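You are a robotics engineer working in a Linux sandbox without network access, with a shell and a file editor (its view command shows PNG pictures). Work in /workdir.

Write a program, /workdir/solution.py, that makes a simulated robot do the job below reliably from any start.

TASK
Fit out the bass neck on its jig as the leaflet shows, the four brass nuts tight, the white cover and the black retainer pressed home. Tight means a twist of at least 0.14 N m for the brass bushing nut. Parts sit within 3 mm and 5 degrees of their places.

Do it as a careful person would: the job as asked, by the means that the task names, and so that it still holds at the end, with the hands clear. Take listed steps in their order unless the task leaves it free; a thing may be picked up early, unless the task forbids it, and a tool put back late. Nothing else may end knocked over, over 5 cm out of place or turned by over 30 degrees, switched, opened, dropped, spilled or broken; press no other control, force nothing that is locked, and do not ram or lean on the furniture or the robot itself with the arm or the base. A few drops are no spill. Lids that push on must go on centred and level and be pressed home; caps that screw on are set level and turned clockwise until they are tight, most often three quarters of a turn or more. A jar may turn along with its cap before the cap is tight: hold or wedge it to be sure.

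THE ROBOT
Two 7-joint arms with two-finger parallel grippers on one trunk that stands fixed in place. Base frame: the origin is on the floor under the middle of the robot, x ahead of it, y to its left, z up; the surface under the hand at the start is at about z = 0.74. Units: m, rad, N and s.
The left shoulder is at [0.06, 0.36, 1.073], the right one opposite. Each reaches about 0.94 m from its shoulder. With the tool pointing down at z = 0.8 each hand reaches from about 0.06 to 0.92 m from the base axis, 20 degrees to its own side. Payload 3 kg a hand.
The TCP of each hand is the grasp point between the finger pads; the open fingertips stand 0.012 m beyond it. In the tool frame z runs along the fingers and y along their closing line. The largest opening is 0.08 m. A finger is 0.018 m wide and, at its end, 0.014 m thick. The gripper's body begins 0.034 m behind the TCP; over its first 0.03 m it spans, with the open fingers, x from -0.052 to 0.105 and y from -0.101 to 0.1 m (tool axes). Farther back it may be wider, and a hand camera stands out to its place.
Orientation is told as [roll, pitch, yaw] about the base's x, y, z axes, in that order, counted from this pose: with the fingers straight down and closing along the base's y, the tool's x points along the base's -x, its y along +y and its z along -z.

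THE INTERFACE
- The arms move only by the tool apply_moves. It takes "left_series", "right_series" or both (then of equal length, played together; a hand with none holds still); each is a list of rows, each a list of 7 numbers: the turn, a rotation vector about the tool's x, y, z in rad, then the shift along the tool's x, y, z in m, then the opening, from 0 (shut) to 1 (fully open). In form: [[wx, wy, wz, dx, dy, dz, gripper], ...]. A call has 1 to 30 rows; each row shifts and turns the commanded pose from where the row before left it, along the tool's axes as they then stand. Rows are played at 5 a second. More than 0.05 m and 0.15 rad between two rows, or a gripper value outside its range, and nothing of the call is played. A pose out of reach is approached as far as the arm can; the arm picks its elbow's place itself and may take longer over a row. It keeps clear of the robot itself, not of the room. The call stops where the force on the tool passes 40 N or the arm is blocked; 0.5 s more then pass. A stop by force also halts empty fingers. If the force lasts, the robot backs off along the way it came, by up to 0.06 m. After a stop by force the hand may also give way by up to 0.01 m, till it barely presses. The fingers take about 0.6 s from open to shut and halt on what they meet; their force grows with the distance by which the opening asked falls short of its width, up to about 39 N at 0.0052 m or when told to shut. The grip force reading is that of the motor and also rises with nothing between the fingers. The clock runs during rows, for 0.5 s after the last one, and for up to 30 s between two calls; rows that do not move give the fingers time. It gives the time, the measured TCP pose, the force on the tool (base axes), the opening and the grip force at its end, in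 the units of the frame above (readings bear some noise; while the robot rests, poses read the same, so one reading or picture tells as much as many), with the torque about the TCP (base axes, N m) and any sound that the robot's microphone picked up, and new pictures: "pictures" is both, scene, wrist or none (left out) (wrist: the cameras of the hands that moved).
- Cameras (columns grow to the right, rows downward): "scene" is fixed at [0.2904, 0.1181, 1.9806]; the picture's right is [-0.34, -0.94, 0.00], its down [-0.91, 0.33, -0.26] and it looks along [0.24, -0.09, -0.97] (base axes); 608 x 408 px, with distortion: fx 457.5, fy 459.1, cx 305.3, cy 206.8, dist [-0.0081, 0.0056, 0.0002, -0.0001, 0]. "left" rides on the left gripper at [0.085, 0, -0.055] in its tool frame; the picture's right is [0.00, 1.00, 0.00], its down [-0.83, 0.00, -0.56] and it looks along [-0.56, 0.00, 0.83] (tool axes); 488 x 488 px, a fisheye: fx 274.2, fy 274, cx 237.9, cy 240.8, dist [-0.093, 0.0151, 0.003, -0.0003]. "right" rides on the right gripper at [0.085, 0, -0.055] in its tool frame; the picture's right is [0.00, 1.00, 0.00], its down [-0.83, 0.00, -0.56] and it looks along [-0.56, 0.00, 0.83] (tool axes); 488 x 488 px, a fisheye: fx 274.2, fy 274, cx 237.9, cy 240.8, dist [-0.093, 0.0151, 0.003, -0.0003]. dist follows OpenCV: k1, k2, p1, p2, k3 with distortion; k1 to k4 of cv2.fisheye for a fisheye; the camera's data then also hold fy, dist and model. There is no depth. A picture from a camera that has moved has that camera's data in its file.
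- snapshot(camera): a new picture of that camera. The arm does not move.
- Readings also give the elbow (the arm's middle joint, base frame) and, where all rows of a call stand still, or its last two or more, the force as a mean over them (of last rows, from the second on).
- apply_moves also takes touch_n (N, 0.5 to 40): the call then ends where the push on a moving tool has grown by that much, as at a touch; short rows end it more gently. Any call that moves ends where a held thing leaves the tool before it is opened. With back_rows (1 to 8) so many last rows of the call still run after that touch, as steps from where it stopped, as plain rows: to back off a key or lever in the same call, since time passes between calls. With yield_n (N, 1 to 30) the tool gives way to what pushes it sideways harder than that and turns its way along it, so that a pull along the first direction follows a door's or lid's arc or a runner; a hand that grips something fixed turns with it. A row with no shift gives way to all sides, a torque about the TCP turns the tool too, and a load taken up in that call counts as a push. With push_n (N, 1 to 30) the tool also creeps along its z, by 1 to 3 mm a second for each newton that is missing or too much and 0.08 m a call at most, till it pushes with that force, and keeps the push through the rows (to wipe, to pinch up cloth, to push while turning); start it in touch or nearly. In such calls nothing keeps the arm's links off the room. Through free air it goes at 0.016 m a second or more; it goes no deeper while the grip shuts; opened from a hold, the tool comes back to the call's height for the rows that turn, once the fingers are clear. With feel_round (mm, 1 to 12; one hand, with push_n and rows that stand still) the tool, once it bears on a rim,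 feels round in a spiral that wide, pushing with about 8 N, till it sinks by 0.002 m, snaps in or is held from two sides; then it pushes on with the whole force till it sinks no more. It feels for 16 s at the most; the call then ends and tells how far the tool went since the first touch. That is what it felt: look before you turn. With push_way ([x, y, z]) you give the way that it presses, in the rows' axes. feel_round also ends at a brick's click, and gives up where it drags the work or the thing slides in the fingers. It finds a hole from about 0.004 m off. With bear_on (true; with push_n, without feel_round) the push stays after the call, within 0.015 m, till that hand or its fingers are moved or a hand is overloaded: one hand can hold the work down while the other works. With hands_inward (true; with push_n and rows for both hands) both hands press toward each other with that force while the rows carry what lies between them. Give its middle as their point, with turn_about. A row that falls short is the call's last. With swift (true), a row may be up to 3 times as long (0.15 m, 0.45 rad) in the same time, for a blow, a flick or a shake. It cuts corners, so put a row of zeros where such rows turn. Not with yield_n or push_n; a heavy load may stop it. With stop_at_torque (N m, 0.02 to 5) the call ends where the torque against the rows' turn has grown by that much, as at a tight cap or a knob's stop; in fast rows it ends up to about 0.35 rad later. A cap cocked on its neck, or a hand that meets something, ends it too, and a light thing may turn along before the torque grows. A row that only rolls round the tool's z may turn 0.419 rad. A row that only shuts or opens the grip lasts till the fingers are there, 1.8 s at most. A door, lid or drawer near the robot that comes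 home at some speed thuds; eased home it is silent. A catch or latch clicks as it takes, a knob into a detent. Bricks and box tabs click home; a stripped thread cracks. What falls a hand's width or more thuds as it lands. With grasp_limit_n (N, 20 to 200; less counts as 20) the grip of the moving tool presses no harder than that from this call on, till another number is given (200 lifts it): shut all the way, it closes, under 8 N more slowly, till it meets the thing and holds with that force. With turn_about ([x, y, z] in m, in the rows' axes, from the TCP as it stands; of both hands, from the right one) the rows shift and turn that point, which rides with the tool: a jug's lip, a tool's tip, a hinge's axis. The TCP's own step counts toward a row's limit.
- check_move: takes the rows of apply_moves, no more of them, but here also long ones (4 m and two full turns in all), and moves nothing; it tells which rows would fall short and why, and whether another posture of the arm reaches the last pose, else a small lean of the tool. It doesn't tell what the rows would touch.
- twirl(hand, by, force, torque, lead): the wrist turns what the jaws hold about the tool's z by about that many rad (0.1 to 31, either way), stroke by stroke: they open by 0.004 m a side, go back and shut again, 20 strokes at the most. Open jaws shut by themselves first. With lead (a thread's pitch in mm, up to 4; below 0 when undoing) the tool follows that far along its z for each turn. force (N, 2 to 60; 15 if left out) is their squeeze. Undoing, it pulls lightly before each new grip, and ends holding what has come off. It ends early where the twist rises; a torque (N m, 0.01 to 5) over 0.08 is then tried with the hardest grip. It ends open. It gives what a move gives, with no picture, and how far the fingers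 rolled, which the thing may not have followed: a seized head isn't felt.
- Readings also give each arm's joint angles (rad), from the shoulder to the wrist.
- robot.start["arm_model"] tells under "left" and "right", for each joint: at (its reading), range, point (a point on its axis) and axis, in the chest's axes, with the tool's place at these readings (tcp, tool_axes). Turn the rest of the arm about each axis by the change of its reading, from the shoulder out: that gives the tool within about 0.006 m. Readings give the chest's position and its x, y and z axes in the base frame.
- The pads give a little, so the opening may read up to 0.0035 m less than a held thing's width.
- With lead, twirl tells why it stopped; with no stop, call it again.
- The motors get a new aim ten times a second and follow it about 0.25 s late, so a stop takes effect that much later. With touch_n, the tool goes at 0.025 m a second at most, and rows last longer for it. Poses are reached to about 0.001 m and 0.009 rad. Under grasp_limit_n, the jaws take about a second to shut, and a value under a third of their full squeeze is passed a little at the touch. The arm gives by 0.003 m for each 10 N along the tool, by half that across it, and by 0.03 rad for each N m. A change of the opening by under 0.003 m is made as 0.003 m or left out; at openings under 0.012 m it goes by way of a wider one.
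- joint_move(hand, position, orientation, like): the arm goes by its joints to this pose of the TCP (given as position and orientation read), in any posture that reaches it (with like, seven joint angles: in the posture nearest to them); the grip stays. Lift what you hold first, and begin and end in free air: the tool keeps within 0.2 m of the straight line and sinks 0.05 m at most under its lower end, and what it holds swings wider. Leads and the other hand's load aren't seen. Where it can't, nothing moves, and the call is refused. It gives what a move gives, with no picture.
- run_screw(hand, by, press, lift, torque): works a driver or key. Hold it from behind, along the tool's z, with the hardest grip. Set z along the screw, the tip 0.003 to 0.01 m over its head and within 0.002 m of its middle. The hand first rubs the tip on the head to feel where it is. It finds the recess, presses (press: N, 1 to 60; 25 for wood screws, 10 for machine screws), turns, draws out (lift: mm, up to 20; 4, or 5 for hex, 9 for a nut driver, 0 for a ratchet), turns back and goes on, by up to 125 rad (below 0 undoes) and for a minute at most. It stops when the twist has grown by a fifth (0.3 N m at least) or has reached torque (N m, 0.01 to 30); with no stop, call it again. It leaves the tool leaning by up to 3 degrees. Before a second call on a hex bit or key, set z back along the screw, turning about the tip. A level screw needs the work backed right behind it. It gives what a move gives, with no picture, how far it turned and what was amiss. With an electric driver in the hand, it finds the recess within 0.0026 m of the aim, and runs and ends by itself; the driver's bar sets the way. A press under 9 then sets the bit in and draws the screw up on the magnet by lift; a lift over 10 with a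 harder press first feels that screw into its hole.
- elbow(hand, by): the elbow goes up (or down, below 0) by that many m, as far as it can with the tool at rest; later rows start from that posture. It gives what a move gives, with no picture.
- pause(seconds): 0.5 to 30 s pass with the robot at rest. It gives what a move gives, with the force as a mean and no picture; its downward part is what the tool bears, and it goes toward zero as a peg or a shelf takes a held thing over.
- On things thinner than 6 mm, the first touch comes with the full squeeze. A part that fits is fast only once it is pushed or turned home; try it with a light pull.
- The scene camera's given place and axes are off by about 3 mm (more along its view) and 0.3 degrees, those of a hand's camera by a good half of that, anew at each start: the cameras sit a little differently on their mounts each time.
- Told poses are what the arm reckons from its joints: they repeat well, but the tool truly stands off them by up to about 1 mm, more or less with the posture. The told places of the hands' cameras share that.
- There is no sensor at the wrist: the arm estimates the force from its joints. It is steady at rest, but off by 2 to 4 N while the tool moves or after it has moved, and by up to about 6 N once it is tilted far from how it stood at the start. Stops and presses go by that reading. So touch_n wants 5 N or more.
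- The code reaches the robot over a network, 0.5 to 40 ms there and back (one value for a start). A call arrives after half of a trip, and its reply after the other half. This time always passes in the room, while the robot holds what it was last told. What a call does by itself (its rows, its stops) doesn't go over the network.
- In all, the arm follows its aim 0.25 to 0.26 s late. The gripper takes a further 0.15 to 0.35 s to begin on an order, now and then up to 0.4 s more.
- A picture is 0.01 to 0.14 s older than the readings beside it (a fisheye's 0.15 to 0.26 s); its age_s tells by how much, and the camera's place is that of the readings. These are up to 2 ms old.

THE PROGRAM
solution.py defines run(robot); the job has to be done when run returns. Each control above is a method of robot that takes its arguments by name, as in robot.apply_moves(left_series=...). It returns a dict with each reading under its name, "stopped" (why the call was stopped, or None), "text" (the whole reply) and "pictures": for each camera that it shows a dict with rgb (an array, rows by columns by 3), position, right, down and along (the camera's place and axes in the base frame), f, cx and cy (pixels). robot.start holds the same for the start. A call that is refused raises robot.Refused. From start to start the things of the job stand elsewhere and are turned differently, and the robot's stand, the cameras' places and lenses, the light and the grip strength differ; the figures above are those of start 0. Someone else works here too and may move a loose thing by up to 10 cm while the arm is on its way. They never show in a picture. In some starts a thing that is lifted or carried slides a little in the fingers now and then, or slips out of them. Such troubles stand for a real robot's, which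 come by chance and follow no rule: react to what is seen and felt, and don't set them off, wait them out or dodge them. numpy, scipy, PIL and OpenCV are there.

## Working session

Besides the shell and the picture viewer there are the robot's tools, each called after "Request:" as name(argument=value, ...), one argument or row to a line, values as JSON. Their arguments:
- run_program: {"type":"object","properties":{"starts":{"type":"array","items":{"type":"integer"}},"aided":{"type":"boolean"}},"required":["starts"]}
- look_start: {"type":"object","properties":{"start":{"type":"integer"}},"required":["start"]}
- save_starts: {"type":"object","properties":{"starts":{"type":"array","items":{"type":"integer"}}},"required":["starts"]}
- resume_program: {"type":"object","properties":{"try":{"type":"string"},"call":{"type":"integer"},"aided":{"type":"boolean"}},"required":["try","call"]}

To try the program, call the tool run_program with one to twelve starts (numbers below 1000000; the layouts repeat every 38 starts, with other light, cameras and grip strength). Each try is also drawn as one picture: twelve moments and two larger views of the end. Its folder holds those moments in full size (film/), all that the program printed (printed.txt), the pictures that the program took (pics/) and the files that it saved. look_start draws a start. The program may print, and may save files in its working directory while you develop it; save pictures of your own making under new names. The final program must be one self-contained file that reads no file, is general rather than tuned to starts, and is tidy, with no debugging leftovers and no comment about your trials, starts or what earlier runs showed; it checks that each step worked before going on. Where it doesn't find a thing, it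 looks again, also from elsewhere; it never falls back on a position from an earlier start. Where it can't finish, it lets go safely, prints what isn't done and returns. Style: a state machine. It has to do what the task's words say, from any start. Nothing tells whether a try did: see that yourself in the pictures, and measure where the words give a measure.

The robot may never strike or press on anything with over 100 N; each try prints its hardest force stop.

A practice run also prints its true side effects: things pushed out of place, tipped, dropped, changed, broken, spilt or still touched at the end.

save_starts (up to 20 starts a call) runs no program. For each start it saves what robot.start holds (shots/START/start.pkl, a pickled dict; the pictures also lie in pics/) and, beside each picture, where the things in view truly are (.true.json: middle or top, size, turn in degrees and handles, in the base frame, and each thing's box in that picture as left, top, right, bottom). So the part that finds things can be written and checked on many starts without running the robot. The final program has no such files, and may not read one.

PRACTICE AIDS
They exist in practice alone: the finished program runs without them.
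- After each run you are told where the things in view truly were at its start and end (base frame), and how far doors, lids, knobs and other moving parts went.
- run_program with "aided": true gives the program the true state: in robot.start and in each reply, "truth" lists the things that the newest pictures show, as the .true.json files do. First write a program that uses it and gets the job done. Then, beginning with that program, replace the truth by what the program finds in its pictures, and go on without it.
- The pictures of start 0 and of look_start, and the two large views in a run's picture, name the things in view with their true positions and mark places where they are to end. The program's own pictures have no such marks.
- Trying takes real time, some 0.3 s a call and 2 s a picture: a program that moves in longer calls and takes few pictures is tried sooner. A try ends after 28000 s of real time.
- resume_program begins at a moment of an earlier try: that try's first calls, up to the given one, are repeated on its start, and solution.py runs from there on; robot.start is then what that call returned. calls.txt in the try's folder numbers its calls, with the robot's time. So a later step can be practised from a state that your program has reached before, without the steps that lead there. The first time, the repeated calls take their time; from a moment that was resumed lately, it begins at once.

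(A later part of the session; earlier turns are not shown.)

```bash
cd /workdir && cat src/f_finder.py src/g_planner.py
```

```text
# ---------------------------------------------------------------- finding the loose parts

def spread_directions(count):
    height, angle = 1 - (2 * np.arange(count) + 1) / count, np.arange(count) * math.pi * (3 - math.sqrt(5))
    return np.c_[np.sqrt(1 - height ** 2) * np.cos(angle), np.sqrt(1 - height ** 2) * np.sin(angle), height]


SIGHT_LINES = spread_directions(300)
LEANS = [turn(angle * np.array([math.cos(way), math.sin(way), 0])) for angle, count in ((0.3, 8), (0.6, 12))
         for way in np.arange(count) * 2 * math.pi / count]


class Kind:
    """A sort of loose part.

    rests are its directions that may point up when it lies still, period is the turn about its axis (degrees) after
    which it looks the same, lightness and warmth are the ranges of its tones.
    """

    def __init__(self, name, shape, count, rests, period, lightness, warmth):
        self.name, self.shape, self.count, self.period = name, shape, count, period
        self.rests, self.lightness, self.warmth = unit(np.array(rests, float)), lightness, warmth
        self.filling = shape.filling(150)

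    def outlines(self):
        """For each line of sight, an even choice of the edge points that show."""
        seen = [self.shape.seen_from(self.shape.middle + 0.2 * way) for way in SIGHT_LINES]
        return np.array([index[np.linspace(0, len(index) - 1, 48).astype(int)] for index in seen])

    @functools.cache
    def attitudes(self, leaning):
        """The axes that the part may have on level ground, or also leaning on something."""
        found = []
        for up in self.rests:
            axial = abs(up[2]) > 0.99
            for yaw in np.radians(np.arange(0, self.period if axial else 360, 10)):
                axes = turn(UP * yaw) @ turn_onto(up, UP)
                found += [axes] + [lean @ axes for lean in LEANS if leaning and axial]
        return np.array(found)


HEADS = Kind("machine head", MACHINE_HEAD, 4, [UP, (0, 1, -0.22), (0, -1, -0.22), (1, 0, -0.1), (-0.62, 0, -0.78)], 360,
             (0.1, 1.1), (-0.15, 0.35))
WASHERS = Kind("washer", WASHER, 4, [UP], 10, (0.1, 1.3), (-0.15, 0.45))
NUTS = Kind("brass nut", NUT, 4, [UP, (1, 0, 0)], 60, (-0.8, 1.5), (0.5, 1.5))
BONES = Kind("bone nut", BONE, 1, [UP, (0, 1, 0)], 180, (0.4, 1.6), (0.0, 0.35))
RETAINERS = Kind("retainer", RETAINER, 1, [UP, -UP, (0.9, 0, 0.44)], 10, (-1.2, 0.35), (-0.15, 0.3))
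COVERS = Kind("cover", COVER, 1, [UP, -UP, (0, 0.6, 0.8), (0, -0.6, 0.8)], 360, (0.4, 1.7), (-0.1, 0.3))
KINDS = (HEADS, COVERS, BONES, NUTS, WASHERS, RETAINERS)

Sighting = collections.namedtuple("Sighting", "kind place score")
SURE, LIKELY = 0.62, 0.42


def peaks(plan, values, least):
    """The places where the values are highest for 12 mm around, the highest first."""
    top = (values > least) & (values >= cv2.dilate(values, plan.disc(12 * MM)))
    return list(plan.flat[top][np.argsort(-values[top])])


def odd_spots(plan, pictures, terrain):
    """Places whose tones differ from those of the surface that should lie there."""
    level, surface = terrain.at(plan.flat), terrain.surface[terrain.cells(plan.flat)]
    even = cv2.morphologyEx(level, cv2.MORPH_GRADIENT, plan.disc(2 * MM)) < 1 * MM
    total, weights = np.zeros((2,) + level.shape, np.float32)
    for picture in pictures:
        tones, weight = plan.tones(picture, level, terrain)
        for sort in range(CLUTTER):
            mask = (weight > 0) & even & (surface == sort)
            if mask.sum() > 100:
                rest = (tones - np.median(tones[mask], 0)) / [0.3, 0.12, 0.06]
                for width in (25 * MM, 12 * MM):
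                    plain = mask / (1 + (rest ** 2).sum(2)) ** 2
                    sums = cv2.GaussianBlur(np.dstack([rest * plain[..., None], plain]).astype(np.float32), (0, 0), width / plan.cell)
                    rest -= sums[..., :3] / (sums[..., 3:] + 0.02)
                total += mask * weight * np.minimum(np.linalg.norm(rest, axis=2), 2.5)
                weights += mask * weight
    total, weights = (cv2.GaussianBlur(one, (0, 0), 4 * MM / plan.cell) for one in (total, weights))
    return peaks(plan, total / (weights + 0.15), 0.5)


def round_spots(plan, pictures, terrain):
    """Places above which a faint circle like the head of a standing retainer shows."""
    size = round(12 * MM / plan.cell)
    x, y = np.mgrid[-size:size + 1, -size:size + 1] * plan.cell
    ring = np.exp(-((np.hypot(x, y) - 9.4 * MM) / (0.7 * plan.cell)) ** 2)
    kernels = [ring * wave(2 * np.arctan2(y, x)) / ring.sum() for wave in (np.cos, np.sin)]
    found = []
    for level in (TABLE, BOARD_TOP):
        total, weights = 0, 0
        for picture in pictures:
            tones, weight = plan.tones(picture, level + 19.5 * MM, terrain)
            along, across = np.gradient(tones[..., 0])
            trust = cv2.erode(weight.astype(np.float32), np.ones((3, 3))) / (along ** 2 + across ** 2 + 0.025 ** 2)
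            for wave, kernel in zip((along ** 2 - across ** 2, 2 * along * across), kernels):
                total = total + cv2.filter2D(wave * trust, -1, kernel)
            weights = weights + cv2.filter2D(weight, -1, ring / ring.sum())
        there = (np.abs(terrain.at(plan.flat) - level) < 2 * MM) & (terrain.surface[terrain.cells(plan.flat)] != CLUTTER)
        found.append(there * total / (weights + 0.5))
    return peaks(plan, np.max(found, 0).astype(np.float32), 0.1)


def levels_near(terrain, spot, radius):
    """The heights of the surfaces round the spot, the widest first."""
    around = terrain.at(spot[:2] + radius * np.mgrid[-1:1:9j, -1:1:9j].reshape(2, -1).T)
    levels, counts = np.unique(around.round(4), return_counts=True)
    return levels[np.argsort(-counts)]


def guesses(kind, spot, pictures, terrain):
    """Poses near the spot at which the part's edges would lie well on those of the pictures, the best first."""
    shape, found = kind.shape, []
    levels = levels_near(terrain, spot, 1.3 * shape.radius)
    axes = kind.attitudes(len(levels) > 1 and kind is not HEADS)
    lowest = ((shape.corners - shape.middle) @ axes[:, 2].T).min(0)
    span = np.clip(0.75 * shape.radius, 12 * MM, 30 * MM)
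    steps = np.arange(-span, span + MM, max(2 * MM, span / 10))
    offsets = np.array([(x, y, 0) for x in steps for y in steps])
    for level in levels[:2]:
        middles = np.r_[spot[:2], level] - lowest[:, None] * UP
        score = np.zeros((len(axes), len(offsets)))
        for picture in pictures:
            index = kind.outlines[(np.einsum("oji,oj->oi", axes, picture.eye - middles) @ SIGHT_LINES.T).argmax(1)]
            points = (shape.points[index] - shape.middle) @ axes.transpose(0, 2, 1) + middles[:, None]
            pixels = picture.project(points)
            along = picture.project(points + 0.1 * MM * shape.ways[index] @ axes.transpose(0, 2, 1)) - pixels
            normal = np.rint(np.arctan2(along[..., 1], along[..., 0]) * 8 / math.pi + 4).astype(int) % 8
            _, rows, columns = picture.edge_maps.shape
            cells = (normal * rows * columns + np.rint(pixels) @ [1, columns]).astype(np.int32)
            shifts = (np.rint(picture.project(middles[0] + offsets) - picture.project(middles[0])) @ [1, columns]).astype(np.int32)
            score += picture.edge_maps.take(cells[..., None] + shifts, mode="clip").mean(1) / len(pictures)
        found += [(row.max(), middle + offsets[row.argmax()], one) for row, middle, one in zip(score, middles, axes)]
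    found.sort(key=lambda one: -one[0])
    return [pose(middle - one @ shape.middle, one) for score, middle, one in found[:300] if score > max(0.18, 0.75 * found[0][0])]


def sunk(kind, place, terrain):
    """How deep the part would reach into what lies under it."""
    points = apply(place, kind.shape.points)
    floor = np.min([terrain.at(points + [x, y, 0]) for x in (-2.5 * MM, 2.5 * MM) for y in (-2.5 * MM, 2.5 * MM)], 0)
    return (floor - points[:, 2]).max()


def middle_of(kind, place):
    return apply(place, kind.shape.middle)


def is_level(place):
    return bool(abs(place[2, 2]) > 0.9999)


def tones_on(kind, place, pictures):
    """The tones that the pictures have where the part would be."""
    points = apply(place, kind.filling)
    return np.vstack([picture.sample(picture.project(points), picture.tones)[picture.shows(points)] for picture in pictures])


def tones_fit(kind, place, pictures):
    tones = tones_on(kind, place, pictures)
    if len(tones) < 10:
        return False
    dim, bright = np.percentile(tones[:, 0], (40, 85))
    return bright > kind.lightness[0] and dim < kind.lightness[1] and kind.warmth[0] < np.median(tones[:, 1]) < kind.warmth[1]


def groove_depth(place, pictures):
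    """How much darker the places of the bone nut's grooves are than the rest of that face; middling if it is hidden."""
    points = apply(place, np.array([[(x + beside, 0, 11.2) for x in (-15, -5, 5, 15)] for beside in (0, -2.5, 2.5)]) * MM)
    facing = [picture for picture in pictures if unit(picture.eye - place[:3, 3]) @ place[:3, 2] > 0.25]
    light = [picture.sample(picture.project(points), picture.tones)[..., 0] for picture in facing]
    return np.mean([np.median(one[1:].mean(0) - one[0]) for one in light]) if light else 0.07


def refine(kind, guess, pictures, terrain, level):
    """The sighting that a guess leads to, with the part kept level at its height or left free."""
    loose = slack(2.5, 0.1, 0, 6 * (kind.period > 10)) if level else slack(2.5, 1.5, 8, 8)
    place = fit(kind.shape, guess, pictures, loose, (5, 3, 2, 2) + (2, 1.5) * (not level), terrain).place
    checks = [fit(kind.shape, place, [picture], slack(0.2, 0.2), (1.5,), terrain) for picture in pictures]
    weights = np.array([min(one.count / 40, 1) for one in checks])
    score = (weights @ [one.support for one in checks] + 0.1) / (weights.sum() + 0.4) - 0.05 * (not level)
    score -= 0.06 * max(sunk(kind, place, terrain) / MM - 2.5, 0)
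    return Sighting(kind, place, score * tones_fit(kind, place, pictures))


def best_pictures(pictures, spot, terrain, count):
    """Those of the pictures that show the surroundings of the spot best."""
    points = np.r_[spot[:2], 0] + np.array([[0, 0, 0], [1, 1, 0], [1, -1, 0], [-1, 1, 0], [-1, -1, 0]]) * 8 * MM
    points[:, 2] = terrain.at(points) + 8 * MM
    ranked = []
    for picture in pictures:
        shown = (picture.shows(points) & ~terrain.hides(points, picture.eye)).mean()
        way = picture.eye - points[0]
        if shown > 0.5 and np.linalg.norm(way) < 0.5:
            ranked.append((np.linalg.norm(way) / shown / unit(way)[2] ** 0.5, picture))
    return [picture for _, picture in sorted(ranked, key=lambda pair: pair[0])[:count]]


def identify(kind, spot, pictures, terrain):
    """The best sighting of such a part near the spot; its score is 0 where there is none."""
    views, found, tried = best_pictures(pictures, spot, terrain, 4), [Sighting(kind, None, 0.0)], {True: [], False: []}
    for guess in guesses(kind, spot, views, terrain) if views else []:
        uneven = len(levels_near(terrain, middle_of(kind, guess), kind.shape.radius)) > 1
        for level in [True] * is_level(guess) + [False] * (uneven or not is_level(guess)):
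            if len(tried[level]) < 3 - level and all(gap(guess, other)[1] > 0.4 for other in tried[level]):
                if sunk(kind, guess, terrain) < 5 * MM:
                    tried[level].append(guess)
                    found += [refine(kind, guess, views, terrain, level)] if tones_fit(kind, guess, views) else []
    best = max(found, key=lambda one: one.score)
    if kind is BONES and best.score > 0:
        rolled = best.place @ pose([0, 0, 11.2 * MM], turn([math.pi, 0, 0]))
        return best._replace(place=max(best.place, rolled, key=lambda place: groove_depth(place, views)))
    return best


def find_parts(wanted, plan, pictures, terrain, last_seen):
    """Sightings of the wanted numbers of parts, on that part of the bench or where such a part was last seen."""
    spots, found, terrain = odd_spots(plan, pictures, terrain)[:45], [], copy.deepcopy(terrain)

    def taken(points):
        return np.mean(terrain.surface[terrain.cells(points)] == CLUTTER) > 0.2

    def accept(one, least):
        if one.score > least and not taken(apply(one.place, one.kind.filling)) and sunk(one.kind, one.place, terrain) < 5 * MM:
            found.append(one)
            terrain.add(one.kind.shape, one.place)

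    for kind in filter(wanted.get, KINDS):
        enough, sightings = len(found) + wanted[kind], []
        circles = round_spots(plan, pictures, terrain)[:8] if kind is RETAINERS else []
        for spot in last_seen.get(kind, []) + circles + spots:
            if len(found) < enough and not taken(spot):
                sightings.append(identify(kind, spot, pictures, terrain))
                accept(sightings[-1], SURE)
        for one in sorted(sightings, key=lambda one: -one.score):
            if len(found) < enough:
                accept(one, LIKELY)
    return found


# ---------------------------------------------------------------- ways to hold a part

NECKS = Kind("neck", NECK, 1, [UP], 360, None, None)

# A pinch: the spot between the pads and their closing directions (degrees) in the part's frame, the width there, how
# far the fingertips may reach past the spot (mm), a penalty, and whether the part can be put in its seat that way.
Pinch = collections.namedtuple("Pinch", "spot yaws width depths penalty fitting")
ALL_ROUND, ACROSS, ALONG = range(0, 360, 15), (90, 270), (0, 180)
PINCHES = {
    NECKS: [Pinch((x, 0, -2), ACROSS, 48, (4,), abs(x + 300) / 20, True) for x in (-300, -275, -325)],
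    HEADS: [Pinch((0, 0, 26), ALL_ROUND, 13.7, (9, 5), 0, True), Pinch((0, 0, 8), ACROSS, 26, (6, 2), 1, False)],
    WASHERS: [Pinch((0, 0, 0.75), ALL_ROUND, 22.6, (3.75,), 0, True), Pinch((0, 0, 0.75), ALL_ROUND, 22.6, (0.75,), 2.5, True)],
    NUTS: [Pinch((0, 0, 4), range(0, 360, 60), 19, (2.5, 1.5, 0.5), 0, True),
           Pinch((0, 0, 4), range(15, 360, 30), 21.2, (2.5, 0.5), 0.8, True)],
    BONES: [Pinch((x, 0, 8.5), ACROSS, 5, (2.2, 1), abs(x) / 15, True) for x in (0, -10, 10)]
    + [Pinch((0, 0, 9.6), ACROSS, 5, (0.9,), 1, True), Pinch((0, 0, 5.6), ALONG, 40, (4, 1.7, 0.5), 0.5, False)],
    RETAINERS: [Pinch((0, 0, 17), ALL_ROUND, 18.8, (4.5, 2.2), 0, True), Pinch((0, 0, 11.6), ALL_ROUND, 9, (2,), 0.3, False),
                Pinch((0, 0, 5), ALL_ROUND, 4.9, (2.5,), 0.8, False)],
    COVERS: [Pinch((-10, 0, 8.25), ACROSS, 21.6, (3.2, 1.55), 0, True),
             Pinch((0.15, 0, 8.25), ALONG, 40.1, (4, 1.55), 0.3, False)],
}

# How a part is seated: how far above its final place it is let go (mm), how widely it is felt into place (mm), with what force.
Seating = collections.namedtuple("Seating", "release feel force")
SEATING = {NECKS: Seating(0, 0, 0), HEADS: Seating(0, 3, 8), WASHERS: Seating(3.5, 2, 6), NUTS: Seating(6.3, 0, 0),
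           BONES: Seating(0, 2, 8), RETAINERS: Seating(0, 2, 15), COVERS: Seating(2, 2, 12)}

# A grip: the tool's pose in the part's frame, the width, a penalty, and whether it serves for seating.
Grip = collections.namedtuple("Grip", "tool width penalty fitting")


def opening_for(width):
    return width + 6 * MM if width < 45 * MM else 70 * MM


@functools.cache
def grips_of(kind):
    """Every grip in which only the pads meet the part."""
    grips = []
    for pinch in PINCHES[kind]:
        spot, width = np.array(pinch.spot) * MM, pinch.width * MM
        for yaw, pitch in itertools.product(pinch.yaws, range(0, 360, 5)):
            axes = pointing(math.radians(yaw - 90), math.radians(pitch))
            points = (kind.shape.points - spot) @ axes / MM
            wide = np.abs(points[:, 1]) > pinch.width / 2 + 0.7
            for depth, side in itertools.product(pinch.depths, (0, -6, 6)):
                x, z = np.abs(points[:, 0] + side), points[:, 2] + 12 - depth
                if not (wide & (x < 10) & (z < 12.3) | (x < 21) & (z < -31)).any():
                    penalty = pinch.penalty + 0.15 * (pinch.depths[0] - depth) + 0.05 * abs(side)
                    grips.append(Grip(pose(spot - axes @ [side, 0, 12 - depth] * MM, axes), width, penalty, pinch.fitting))
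    return grips


# ---------------------------------------------------------------- room for the hands

def skin(boxes, spacing):
    """Points over the faces of the boxes."""
    found = []
    for low, high in boxes:
        grid = np.stack(np.meshgrid(*(np.linspace(a, b, math.ceil((b - a) / spacing) + 1) for a, b in zip(low, high))), -1)
        found.append(grid[((grid == low) | (grid == high)).any(-1)])
    return np.vstack(found)


def swept_fingers(width, opening):
    """The boxes that the fingers pass through from one width to the other."""
    both = np.array([finger_boxes(width), finger_boxes(opening)])
    return np.stack([both[:, :, 0].min(0), both[:, :, 1].max(0)], 1)


BODY_SKIN, NO_LOAD = skin(BODY_BOXES, 12 * MM), np.zeros((0, 3))


class Room:
    """Tells where the hand fits among the things of a terrain."""

    def __init__(self, terrain):
        self.terrain = terrain
        self.grown = functools.cache(lambda margin: terrain.grown(margin * MM))

    def headroom(self, margin, tools, points):
        """How far the lowest of the tool's points stays above things widened by the margin (mm), at each of the poses."""
        placed = points @ tools[:, :3, :3].transpose(0, 2, 1) + tools[:, None, :3, 3]
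        return (placed[..., 2] - self.grown(margin).at(placed)).min(1)

    def crowding(self, tools, width):
        """How close the hand comes to things when it grips that width at these poses; infinite where it would hit them."""
        boxes, cost = swept_fingers(width, opening_for(width)), np.full(len(tools), np.inf)
        fingers, free = skin(boxes, 4 * MM), np.arange(len(tools))
        for margin, points, least in ((1, skin(boxes, 1), -0.2), (4, skin(BODY_BOXES, 1), 3), (1, fingers, -0.2), (4, BODY_SKIN, 3)):
            free = free[self.headroom(margin, tools[free], points) > least * MM]
        opened = skin(finger_boxes(opening_for(width)), 4 * MM)
        cost[free] = sum(toll * (self.headroom(margin, tools[free], points) < least * MM)
                         for margin, points, least, toll in ((2, opened, -0.2, 1), (4, opened, -0.2, 0.5), (9, BODY_SKIN, 6, 1)))
        return cost

    def in_free_air(self, tools, opening, load=NO_LOAD):
        """By how much the hand and its load have more than enough height at these poses."""
        points = np.vstack([skin(finger_boxes(opening), 9 * MM), BODY_SKIN, load])
        return self.headroom(9, np.array(tools), points) - 12 * MM

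    def route(self, hand, target, load):
        """Stations that take the hand over everything to the target: up, across and down."""
        routes = []
        for pull in (0, 0.06, 0.12, 0.2):
            corners = [hand.aim] + [hand.drawn_in(end, pull) for end in (hand.aim, target) if pull] + [target]
            way = np.array([one for a, b in itertools.pairwise(corners) for one in hand.between(a, b, hand.rows_needed(a, b, 0.07))])
            spare = self.in_free_air(way, max(hand.opening, hand.width), load)
            height = max(way[spare < 0, 2, 3] - spare[spare < 0], default=0)
            way[:, 2, 3] = np.maximum(way[:, 2, 3], height)
            stations = [shifted(corner, UP * max(height - corner[2, 3], 0)) for corner in corners] + [target]
            legs = [gap(a, b) for a, b in itertools.pairwise([hand.aim] + stations)]
            length = sum(far for far, _ in legs) + (hand.spare_reach(way).min() < 3 * MM)
            routes.append((length, [station for station, leg in zip(stations, legs) if max(leg) > 0.5 * MM] or [target]))
            if length < gap(hand.aim, target)[0] + 0.15:
                break
        return min(routes, key=lambda route: route[0])[1]

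    def viewpoints(self, hand, spot, distance, count):
        """The cost and the poses of so many clear views of the spot from different sides."""
        ranges, yaws, pitches = (1, 1.35, 1.7), np.radians(range(0, 360, 30)), (-0.2, 0.1, 0.35)
        choices = list(itertools.product(ranges, yaws, pitches))
        tools = np.array([camera_on(spot, distance * far, yaw, pitch) for far, yaw, pitch in choices])
        eyes = (tools @ CAMERA_SEAT)[:, :3, 3]
        around = spot + np.array([[0, 0, 0], [1, 1, 0], [1, -1, 0], [-1, 1, 0], [-1, -1, 0]]) * 8 * MM
        around[:, 2] = np.maximum(around[:, 2], self.terrain.at(around))
        hidden = np.array([self.terrain.hides(around, eye).mean() for eye in eyes])
        turning = np.abs(hand.wrist(tools) - hand.wrist(hand.aim))
        cost = hand.strain(tools) + 5 * hidden + 0.1 * turning + [2 * (far - 1) - 1.5 * pitch for far, _, pitch in choices]
        cost[self.in_free_air(tools, 0.08) < 0] = np.inf
        total, chosen = 0, []
        for _ in range(count):
            best = cost.argmin()
            total += cost[best]
            chosen.append(tools[best])
            cost += 20 * np.maximum(unit(eyes - spot) @ unit(eyes[best] - spot) - 0.75, 0)
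        return total, chosen


# ---------------------------------------------------------------- choosing hands and grips

Hold = collections.namedtuple("Hold", "cost hand grip place")

# The poses at which the right and the left hand meet, tip to tip, to pass a part on.
MEETING = {"right": pose([0.4, 0, 0.97], pointing(math.pi / 2, -math.pi / 2)),
           "left": pose([0.4, 0, 0.97], turn([-math.pi / 2, 0, 0]) @ pointing())}


def holds(hand, grips, places, room, shunned=()):
    """The grips in which the hand can have the part at one of the places, each with the best of them; the best first."""
    found = []
    for width in sorted({grip.width for grip in grips}):
        alike = [grip for grip in grips if grip.width == width]
        tools = np.array(places)[None] @ np.array([grip.tool for grip in alike])[:, None]
        cost = hand.strain(tools) + 0.4 * (hand.side == "left")
        for tool in shunned:
            cost += 1.5 * ((tools[..., :3, :3] * tool[:3, :3]).sum((-1, -2)) > 2.85)
        possible = np.isfinite(cost) & (cost <= np.sort(cost, 1)[:, min(7, len(places) - 1), None])
        cost[~possible] = np.inf
        cost[possible] += room.crowding(tools[possible], width)
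        found += [Hold(row.min() + grip.penalty, hand, grip, places[row.argmin()])
                  for grip, row in zip(alike, cost) if np.isfinite(row.min())]
    return sorted(found, key=lambda hold: hold.cost)


def best_carry(picks, goals, room, seating):
    """Of the picks, the one whose grip also serves best at one of the goals: (cost, pick, put), or None."""
    picks, best = [pick for pick in picks if pick.grip.fitting or not seating], None
    for first in range(0, len(picks), 60):
        if best and picks[first].cost > best[0]:
            break
        for hand in {pick.hand: None for pick in picks[first:first + 60]}:
            batch = {id(pick.grip): pick for pick in picks[first:first + 60] if pick.hand is hand}
            for put in holds(hand, [pick.grip for pick in batch.values()], goals, room):
                pick = batch[id(put.grip)]
                cost = pick.cost + put.cost - put.grip.penalty
                best = (cost, pick, put) if not best or cost < best[0] else best
    return best


def fingers_clash(a, b):
    """Whether two hands get in each other's way when they hold a part in these grips."""
    points = apply(inverse(a.tool) @ b.tool, skin([*swept_fingers(b.width, opening_for(b.width)), BODY_BOXES[0]], 3 * MM))
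    boxes = [*swept_fingers(a.width, opening_for(a.width)), *BODY_BOXES]
    return any(((points > low - 0.3 * MM) & (points < high + 0.3 * MM)).all(1).any() for low, high in boxes)


def best_handover(picks, puts):
    """The pick and the put with the other hand whose grips lie best for passing the part on: (cost, pick, put), or None."""
    pairs = []
    for giver, taker in (("right", "left"), ("left", "right")):
        givers, takers = ([hold for hold in group if hold.hand.side == side][:1500] for group, side in ((picks, giver), (puts, taker)))
        if givers and takers:
            facing = (inverse(MEETING[giver]) @ MEETING[taker])[:3, :3]
            wanted = np.array([(hold.grip.tool[:3, :3] @ facing).ravel() for hold in givers])
            off = np.arccos(np.clip((wanted @ np.array([hold.grip.tool[:3, :3].ravel() for hold in takers]).T - 1) / 2, -1, 1))
            cost = np.add.outer([hold.cost for hold in givers], [hold.cost for hold in takers]) + np.where(off < 0.85, off, np.inf)
            for i, j in zip(*np.unravel_index(np.argsort(cost, None)[:300], cost.shape)):
                pairs += [(cost[i, j], givers[i], takers[j])] if np.isfinite(cost[i, j]) else []
    pairs.sort(key=lambda pair: pair[0])
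    return next((pair for pair in pairs if not fingers_clash(pair[1].grip, pair[2].grip)), None)
```

```bash
cd /workdir && cat src/h_bench.py src/j_job.py
```

```text
# ---------------------------------------------------------------- what is known of the bench

FASTENED = (NUTS, RETAINERS, COVERS)


class Part:
    """A thing of the kit and where it is."""

    def __init__(self, kind, place):
        self.kind, self.place = kind, place

    @property
    def middle(self):
        return middle_of(self.kind, self.place)


class Seat:
    """Where a part is to be put (mm): on the jig for machine heads and the neck, on the neck for the rest."""

    def __init__(self, kind, x, y, z, yaw=0.0):
        self.kind, self.local = kind, pose(np.array([x, y, z]) * MM, yaw=yaw)
        self.part, self.fastened = None, False


def likenesses(kind):
    """The poses in a part's own frame that it may take just as well in its seat."""
    turns = [pose(yaw=yaw) for yaw in np.radians(range(0, 360, 15 if kind.period < 180 else kind.period))]
    flip = pose(2 * kind.shape.middle, turn([math.pi, 0, 0]))
    return turns + [one @ flip for one in turns if kind in (WASHERS, NUTS)]


class Bench:
    """The fixed things, the loose parts and the seats."""

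    def __init__(self, jig, leaflet):
        self.jig, self.leaflet, self.board, self.corner, self.neck = jig, leaflet, None, None, None
        self.loose, self.last_seen = [], {}
        self.seats = [Seat(HEADS, x, y, (POCKET_FLOOR - PLATE_TOP) / MM, math.copysign(math.pi / 2, y)) for x, y in POSTS]
        self.seats += [Seat(NECKS, 0, 0, (HEAD_TOP - PLATE_TOP) / MM)]
        self.seats += [Seat(kind, x, y, z) for kind, z in ((WASHERS, 0.5), (NUTS, 2)) for x, y in POSTS]
        self.seats += [Seat(BONES, SLOT_X, 0, SLOT_FLOOR, math.pi / 2), Seat(RETAINERS, 0, 0, -8), Seat(COVERS, COVER_X, 0, -6.7)]

    def place_of(self, seat):
        return (self.jig if seat.kind in (HEADS, NECKS) else self.neck.place) @ seat.local

    def goals(self, seat):
        """The poses at which a part may be let go at its seat."""
        place = shifted(self.place_of(seat), UP * SEATING[seat.kind].release * MM)
        return [place @ likeness for likeness in likenesses(seat.kind)]

    def open_seats(self, kind):
        return [seat for seat in self.seats if seat.kind is kind and not seat.part]

    def lying(self, kind):
        return [part for part in self.loose if part.kind is kind]

    def missing(self):
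        """How many parts of each kind are neither seated nor known to lie about."""
        counts = {kind: len(self.open_seats(kind)) - len(self.lying(kind)) for kind in KINDS}
        return {kind: count for kind, count in counts.items() if count > 0}

    def sits_in(self, part, seat):
        """Whether the part lies as it should in the seat; a nut, or a part still to be pressed, may stand higher."""
        higher = {NUTS: 8.5, RETAINERS: 4.5, COVERS: 4.5}.get(part.kind, 2) * MM
        for likeness in likenesses(part.kind):
            off = inverse(self.place_of(seat) @ likeness) @ part.place
            height = (part.middle - middle_of(part.kind, self.place_of(seat)))[2]
            if np.linalg.norm(off[:2, 3]) < 2.5 * MM and height < higher and tilt_of(off) < 0.14 and abs(yaw_of(off)) < 0.14:
                return True
        return False

    def enter(self, part):
        """Books a part that was seen, as seated or as loose."""
        seat = next((seat for seat in self.open_seats(part.kind) if self.sits_in(part, seat)), None)
        if seat:
            seat.part = part
        else:
            self.loose.append(part)

    def strike_off(self, part):
        """Forgets a loose part, all but the spot where it was."""
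        self.loose.remove(part)
        self.last_seen[part.kind] = [part.middle]

    def is_done(self, kind):
        return all(seat.part and (seat.fastened or kind not in FASTENED) for seat in self.seats if seat.kind is kind)

    def terrain(self, without=None, foreseen=False):
        """The map of all that is known, but for one part; if foreseen, with the machine heads and the neck on the jig."""
        terrain = Terrain()
        things = [(JIG_BASE, self.jig, WOOD), (PLATE, self.jig, PAINT), (CRADLE, self.jig, CLUTTER), (LEAFLET, self.leaflet, CLUTTER)]
        things += [(BOARD, self.board, WOOD)] * (self.board is not None)
        if foreseen:
            things += [(seat.kind.shape, self.place_of(seat), CLUTTER) for seat in self.seats if seat.kind in (HEADS, NECKS)]
        elif self.neck and self.neck is not without:
            things += [(NECK, self.neck.place, CLUTTER if self.open_seats(NECKS) else (LACQUER, FRETS, FRETS))]
        for part in self.loose + [seat.part for seat in self.seats if seat.part]:
            if part is not without and part is not self.neck and not (foreseen and part.kind is HEADS):
                things += [(part.kind.shape, part.place, CLUTTER)]
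        for thing in things:
            terrain.add(*thing)
        return terrain

    def bears(self, spot):
        """Whether the spot lies well within the table's edges."""
        return (spot[:2] > self.corner + 30 * MM).all()

    def around(self, spot, radius):
        """The plan of the table round the spot."""
        return Plan(np.maximum(spot[:2] - radius, self.corner + 8 * MM), np.maximum(spot[:2], self.corner) + radius, 1.5 * MM)

    def free_spots(self, part):
        """Some roomy spots on the table in front of the jig that will stay free."""
        now, later = self.terrain(part).height, self.terrain(part, foreseen=True).height
        spots = Plan(self.corner + 40 * MM, self.jig[:2, 3] + [0.1, 0.4], 15 * MM).flat.reshape(-1, 2)
        cost = np.linalg.norm(spots - [0.45, self.jig[1, 3] - 0.05], axis=1)
        for free, enough in ((np.maximum(now, later) < TABLE + MM, 55), (later < TABLE + 38 * MM, 115)):
            room = cv2.distanceTransform(free.astype(np.uint8), cv2.DIST_L2, 5)[Terrain.cells(spots)]
            cost += np.maximum(1 - room / enough, 0) * 2
        chosen = []
        for _ in range(3):
            chosen.append(spots[cost.argmin()])
            cost[np.linalg.norm(spots - chosen[-1], axis=1) < 50 * MM] = np.inf
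        return chosen

    def resting_places(self, part, up=UP, leans=(np.eye(3),)):
        """Poses in which the part could be set down on a free spot with that direction of its own pointing up."""
        shape, places = part.kind.shape, []
        widest = 60 if part.kind is COVERS and up is UP else 180
        for spot, yaw, lean in itertools.product(self.free_spots(part), np.radians(range(-widest, widest + 1, 30)), leans):
            axes = turn(UP * (yaw_of(self.jig) + yaw)) @ lean @ turn_onto(up, UP)
            places.append(pose([*(spot - (axes @ shape.middle)[:2]), TABLE - (shape.corners @ axes[2]).min()], axes))
        return places


# ---------------------------------------------------------------- plans for one part

# How a part gets on: the pick, the put (with the other hand if it is passed on), and the seat or None for a free spot.
Move = collections.namedtuple("Move", "cost part pick put seat")
# How a part is dragged out of a tight place: by which hand, from which pose of its shut fingers on the part, how far.
Drag = collections.namedtuple("Drag", "cost part hand tool shift")
SLIGHT_LEANS = [turn([x, y, 0]) for x, y in ((0.17, 0), (-0.17, 0), (0, 0.17), (0, -0.17))]


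class Planner:
    """Finds the hands and grips by which parts get to their seats, if need be by way of the table or the other hand."""

    def __init__(self, hands, bench, failed=()):
        self.hands, self.bench, self.failed = hands, bench, failed

    def picks(self, part, room):
        """The holds in which the part can be picked up. The neck is for the left hand, so that the arms need not cross."""
        shunned = [tool for tool in self.failed if np.linalg.norm(tool[:3, 3] - part.middle) < 40 * MM]
        hands = [hand for hand in self.hands if hand.side == "left" or part.kind is not NECKS]
        return sorted((hold for hand in hands for hold in holds(hand, grips_of(part.kind), [part.place], room, shunned)),
                      key=lambda hold: hold.cost)

    def to_seat(self, parts, seat):
        """The best move that takes one of the parts straight to the seat, or None."""
        moves = []
        for part in parts:
            room = Room(self.bench.terrain(part))
            found = best_carry(self.picks(part, room), self.bench.goals(seat), room, True)
            moves += [Move(found[0], part, *found[1:], seat)] if found else []
            if found and found[0] < 0.9:
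                break
        return min(moves, key=lambda move: move.cost, default=None)

    def aside(self, part, picks, room):
        """The best move that stands the part up on a free spot, or None."""
        found = (best_carry(picks, self.bench.resting_places(part), room, False)
                 or best_carry(picks, self.bench.resting_places(part, leans=SLIGHT_LEANS), room, False))
        return found and Move(found[0], part, *found[1:], None)

    def as_it_lies(self, part, picks, room):
        """The best move that lays the part on a free spot much as it lies now, or None."""
        up = max(part.kind.rests, key=lambda up: up @ part.place[2, :3])
        found = best_carry(picks, self.bench.resting_places(part, up), room, False)
        return found and Move(found[0], part, *found[1:], None)

    def passed_on(self, part, picks, room, seat):
        """The best move by which one hand passes the part to the other for the seat or a free spot, or None."""
        grips = [grip for grip in grips_of(part.kind) if grip.fitting]
        for goals, goal in ((self.bench.goals(seat), seat), (self.bench.resting_places(part), None)):
            found = best_handover(picks, sorted((put for hand in self.hands for put in holds(hand, grips, goals, room)),
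                                                key=lambda put: put.cost))
            if found:
                return Move(found[0], part, *found[1:], goal)
        return None

    def dragged(self, part, room):
        """The best way to drag the part along the bench to where it can be gripped, or None."""
        points = apply(part.place, part.kind.shape.points)
        top = np.r_[part.middle[:2], points[:, 2].max()]
        leant = [(pointing(yaw, pitch), pitch) for yaw in np.radians(range(0, 360, 15)) for pitch in (0, -0.2, 0.2, -0.4, 0.4, -0.6, 0.6)]
        tools = np.array([pose(top - axes @ [9 * MM * np.sign(-pitch), 0, 12 * MM], axes) for axes, pitch in leant])
        sunk_now, drags = max(sunk(part.kind, part.place, room.terrain), 0), []
        for angle in yaw_of(self.bench.jig) + np.radians(range(0, 360, 15)):
            costs = np.array([hand.strain(tools) for hand in self.hands])
            for step in range(21):
                shift = step * 8 * MM * np.array([math.cos(angle), math.sin(angle), 0])
                place, moved = shifted(part.place, shift), pose(shift) @ tools
                costs = np.maximum(costs, [hand.strain(moved) for hand in self.hands])
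                open_to = np.isfinite(costs).any(0)
                costs[:, open_to] += np.where(np.isfinite(room.crowding(moved[open_to], 0)), 0, np.inf)
                if sunk(part.kind, place, room.terrain) > sunk_now + MM or np.isinf(costs.min()) or not self.bench.bears(top + shift):
                    break
                picks = self.picks(Part(part.kind, place), room) if step in (3, 6, 10, 15, 20) else []
                if picks:
                    hand, tool = np.unravel_index(costs.argmin(), costs.shape)
                    drags.append(Drag(costs.min() + picks[0].cost + 0.06 * step, part, self.hands[hand], tools[tool], shift))
        return min(drags, key=lambda drag: drag.cost, default=None)

    def next_move(self, parts, seat):
        """The move that best brings one of the parts nearer to the seat, or None."""
        direct = self.to_seat(parts, seat)
        if direct and direct.cost < 4:
            return direct
        for part in [direct.part] if direct else parts:
            room = Room(self.bench.terrain(part))
            picks = self.picks(part, room)
            aside = self.aside(part, picks, room)
            if direct:
                return aside if aside and aside.cost + 1.5 < direct.cost else direct
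            move = aside or self.passed_on(part, picks, room, seat) or self.as_it_lies(part, picks, room) or self.dragged(part, room)
            if move:
                return move
        return None

    def clearing_move(self):
        """A move for a part that would be hard to get at once the machine heads and the neck are on the jig, or None."""
        for part in self.bench.loose:
            if abs(apply(inverse(self.bench.jig), part.middle)[1]) < 0.16:
                later = self.picks(part, Room(self.bench.terrain(part, foreseen=True)))
                if later and later[0].cost < 1.5:
                    continue
                room = Room(self.bench.terrain(part))
                picks = self.picks(part, room)
                if not later or picks and later[0].cost > picks[0].cost + 1:
                    move = self.aside(part, picks, room) or self.as_it_lies(part, picks, room)
                    move = move or not later and self.dragged(part, room)
                    if move:
                        return move
        return None


# ---------------------------------------------------------------- the job

State = enum.IntEnum("State", "SURVEY CLEAR MACHINE_HEADS NECK WASHERS NUTS BONE_NUT RETAINER COVER INSPECT RECOVER DONE STUCK")
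KIND_OF = {State.MACHINE_HEADS: HEADS, State.NECK: NECKS, State.WASHERS: WASHERS, State.NUTS: NUTS,
           State.BONE_NUT: BONES, State.RETAINER: RETAINERS, State.COVER: COVERS}
MOST_ROUNDS, MOST_TROUBLES = 40, 10


class Job:
    """The leaflet's steps as a state machine. A round in a state does one thing and names the next state."""

    def __init__(self, robot):
        self.robot, self.fitter = robot, Fitter(Rig(robot))
        self.state = self.interrupted = State.SURVEY
        self.rounds, self.troubles = collections.Counter(), collections.Counter()

    @property
    def bench(self):
        return self.fitter.bench

    @property
    def planner(self):
        return Planner(self.fitter.rig.hands, self.bench, self.fitter.failed)

    def step(self):
        state = self.state
        handlers = {State.SURVEY: self.survey, State.CLEAR: self.clear, State.INSPECT: self.inspect, State.RECOVER: self.recover}
        if state is not State.RECOVER:
            self.interrupted = state
        self.rounds[self.interrupted] += 1
        try:
            self.state = handlers.get(state, self.fit_next)()
        except (Trouble, self.robot.Refused) as trouble:
            print(f"{state.name}: {trouble}")
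            self.troubles[self.interrupted] += 1
            self.state = State.SURVEY if state is State.SURVEY else State.RECOVER
        if self.rounds[self.interrupted] > MOST_ROUNDS or self.troubles[self.interrupted] > MOST_TROUBLES:
            self.state = State.STUCK

    def survey(self):
        self.fitter.survey(self.troubles[State.SURVEY] % 3)
        return State.CLEAR

    def clear(self):
        """Moves out of the way what the machine heads and the neck would hem in."""
        missing = self.bench.missing()
        if missing:
            self.fitter.search_for(next(iter(missing)))
            return State.CLEAR
        move = self.rounds[State.CLEAR] < 12 and self.planner.clearing_move()
        if not move:
            return State.MACHINE_HEADS
        self.make(move)
        return State.CLEAR

    def fit_next(self):
        """Fastens a seated part of this state's kind, or brings the next one on, or goes on to the next state."""
        kind, fitter = KIND_OF[self.state], self.fitter
        slack_seats = [seat for seat in self.bench.seats if seat.kind is kind and seat.part and not seat.fastened]
        parts = [self.bench.neck] if kind is NECKS else self.bench.lying(kind)
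        if self.bench.is_done(kind):
            if kind in (HEADS, WASHERS, NUTS):
                fitter.review([kind], -45 if kind is NUTS else 0)
            return State(self.state + 1)
        if kind in FASTENED and slack_seats:
            (fitter.tighten if kind is NUTS else fitter.press_home)(slack_seats[0])
        elif not parts:
            fitter.search_for(kind)
        else:
            seat = self.bench.open_seats(kind)[0]
            parts = [part for part in parts if gap(part.place, self.bench.place_of(seat))[0] < 30 * MM] or parts
            fitter.doubt = parts[0].middle
            self.make(self.planner.next_move(parts, seat))
        return self.state

    def make(self, move):
        fitter = self.fitter
        if not move:
            raise Trouble("no grip serves for the part as it lies")
        if isinstance(move, Drag):
            fitter.drag(move)
        elif move.part.kind is NECKS:
            fitter.seat_neck(move.seat, move.pick)
        else:
            fitter.pick_up(move.part, move.pick)
            if move.put.hand is not move.pick.hand:
                fitter.pass_on(move.put.hand, move.put.grip)
            if move.seat:
                fitter.seat_load(move.seat, move.put.place)
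            else:
                fitter.set_down(move.put.place)

    def inspect(self):
        self.fitter.review((NUTS, BONES, RETAINERS, COVERS), -45)
        return State.DONE

    def recover(self):
        """Frees the hands, looks anew at the place of the trouble, and goes back to the first step that is not done."""
        fitter = self.fitter
        self.free_hands()
        if self.interrupted is State.NECK:
            fitter.search_for_neck()
        elif fitter.doubt is not None:
            fitter.search_near(fitter.doubt)
        if self.interrupted > State.NECK:
            fitter.review([], -45)
        return min([self.interrupted] + self.undone())

    def undone(self):
        return [state for state, kind in KIND_OF.items() if not (self.bench and self.bench.is_done(kind))]

    def free_hands(self):
        """Sets down what is held, or strikes off what has slipped out, and lifts the hands off the work."""
        fitter = self.fitter
        if fitter.load and fitter.load.is_there():
            fitter.rid_of_load()
        elif fitter.load:
            load, fitter.load = fitter.load, None
            if load.part is not self.bench.neck:
                load.part.place = load.hand.pose @ load.held
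                fitter.doubt = load.part.middle
                self.bench.strike_off(load.part)
        for hand in fitter.rig.hands:
            if hand.aim[2, 3] < 0.9:
                hand.go(shifted(hand.aim, UP * 40 * MM), 0.08)

    def finish(self):
        """Takes the hands clear and tells what is not done."""
        fitter = self.fitter
        try:
            self.free_hands()
            for hand in fitter.rig.hands if self.bench else ():
                fitter.park(hand)
        except (Trouble, self.robot.Refused) as trouble:
            print(f"Clearing the hands: {trouble}")
        if self.state is State.DONE:
            print("The neck is fitted out.")
        else:
            steps = [state.name.lower().replace("_", " ") for state in self.undone()]
            print("Not done:", ", ".join(steps) or "the last inspection")


def run(robot):
    job = Job(robot)
    while job.state not in (State.DONE, State.STUCK):
        job.step()
    job.finish()
```

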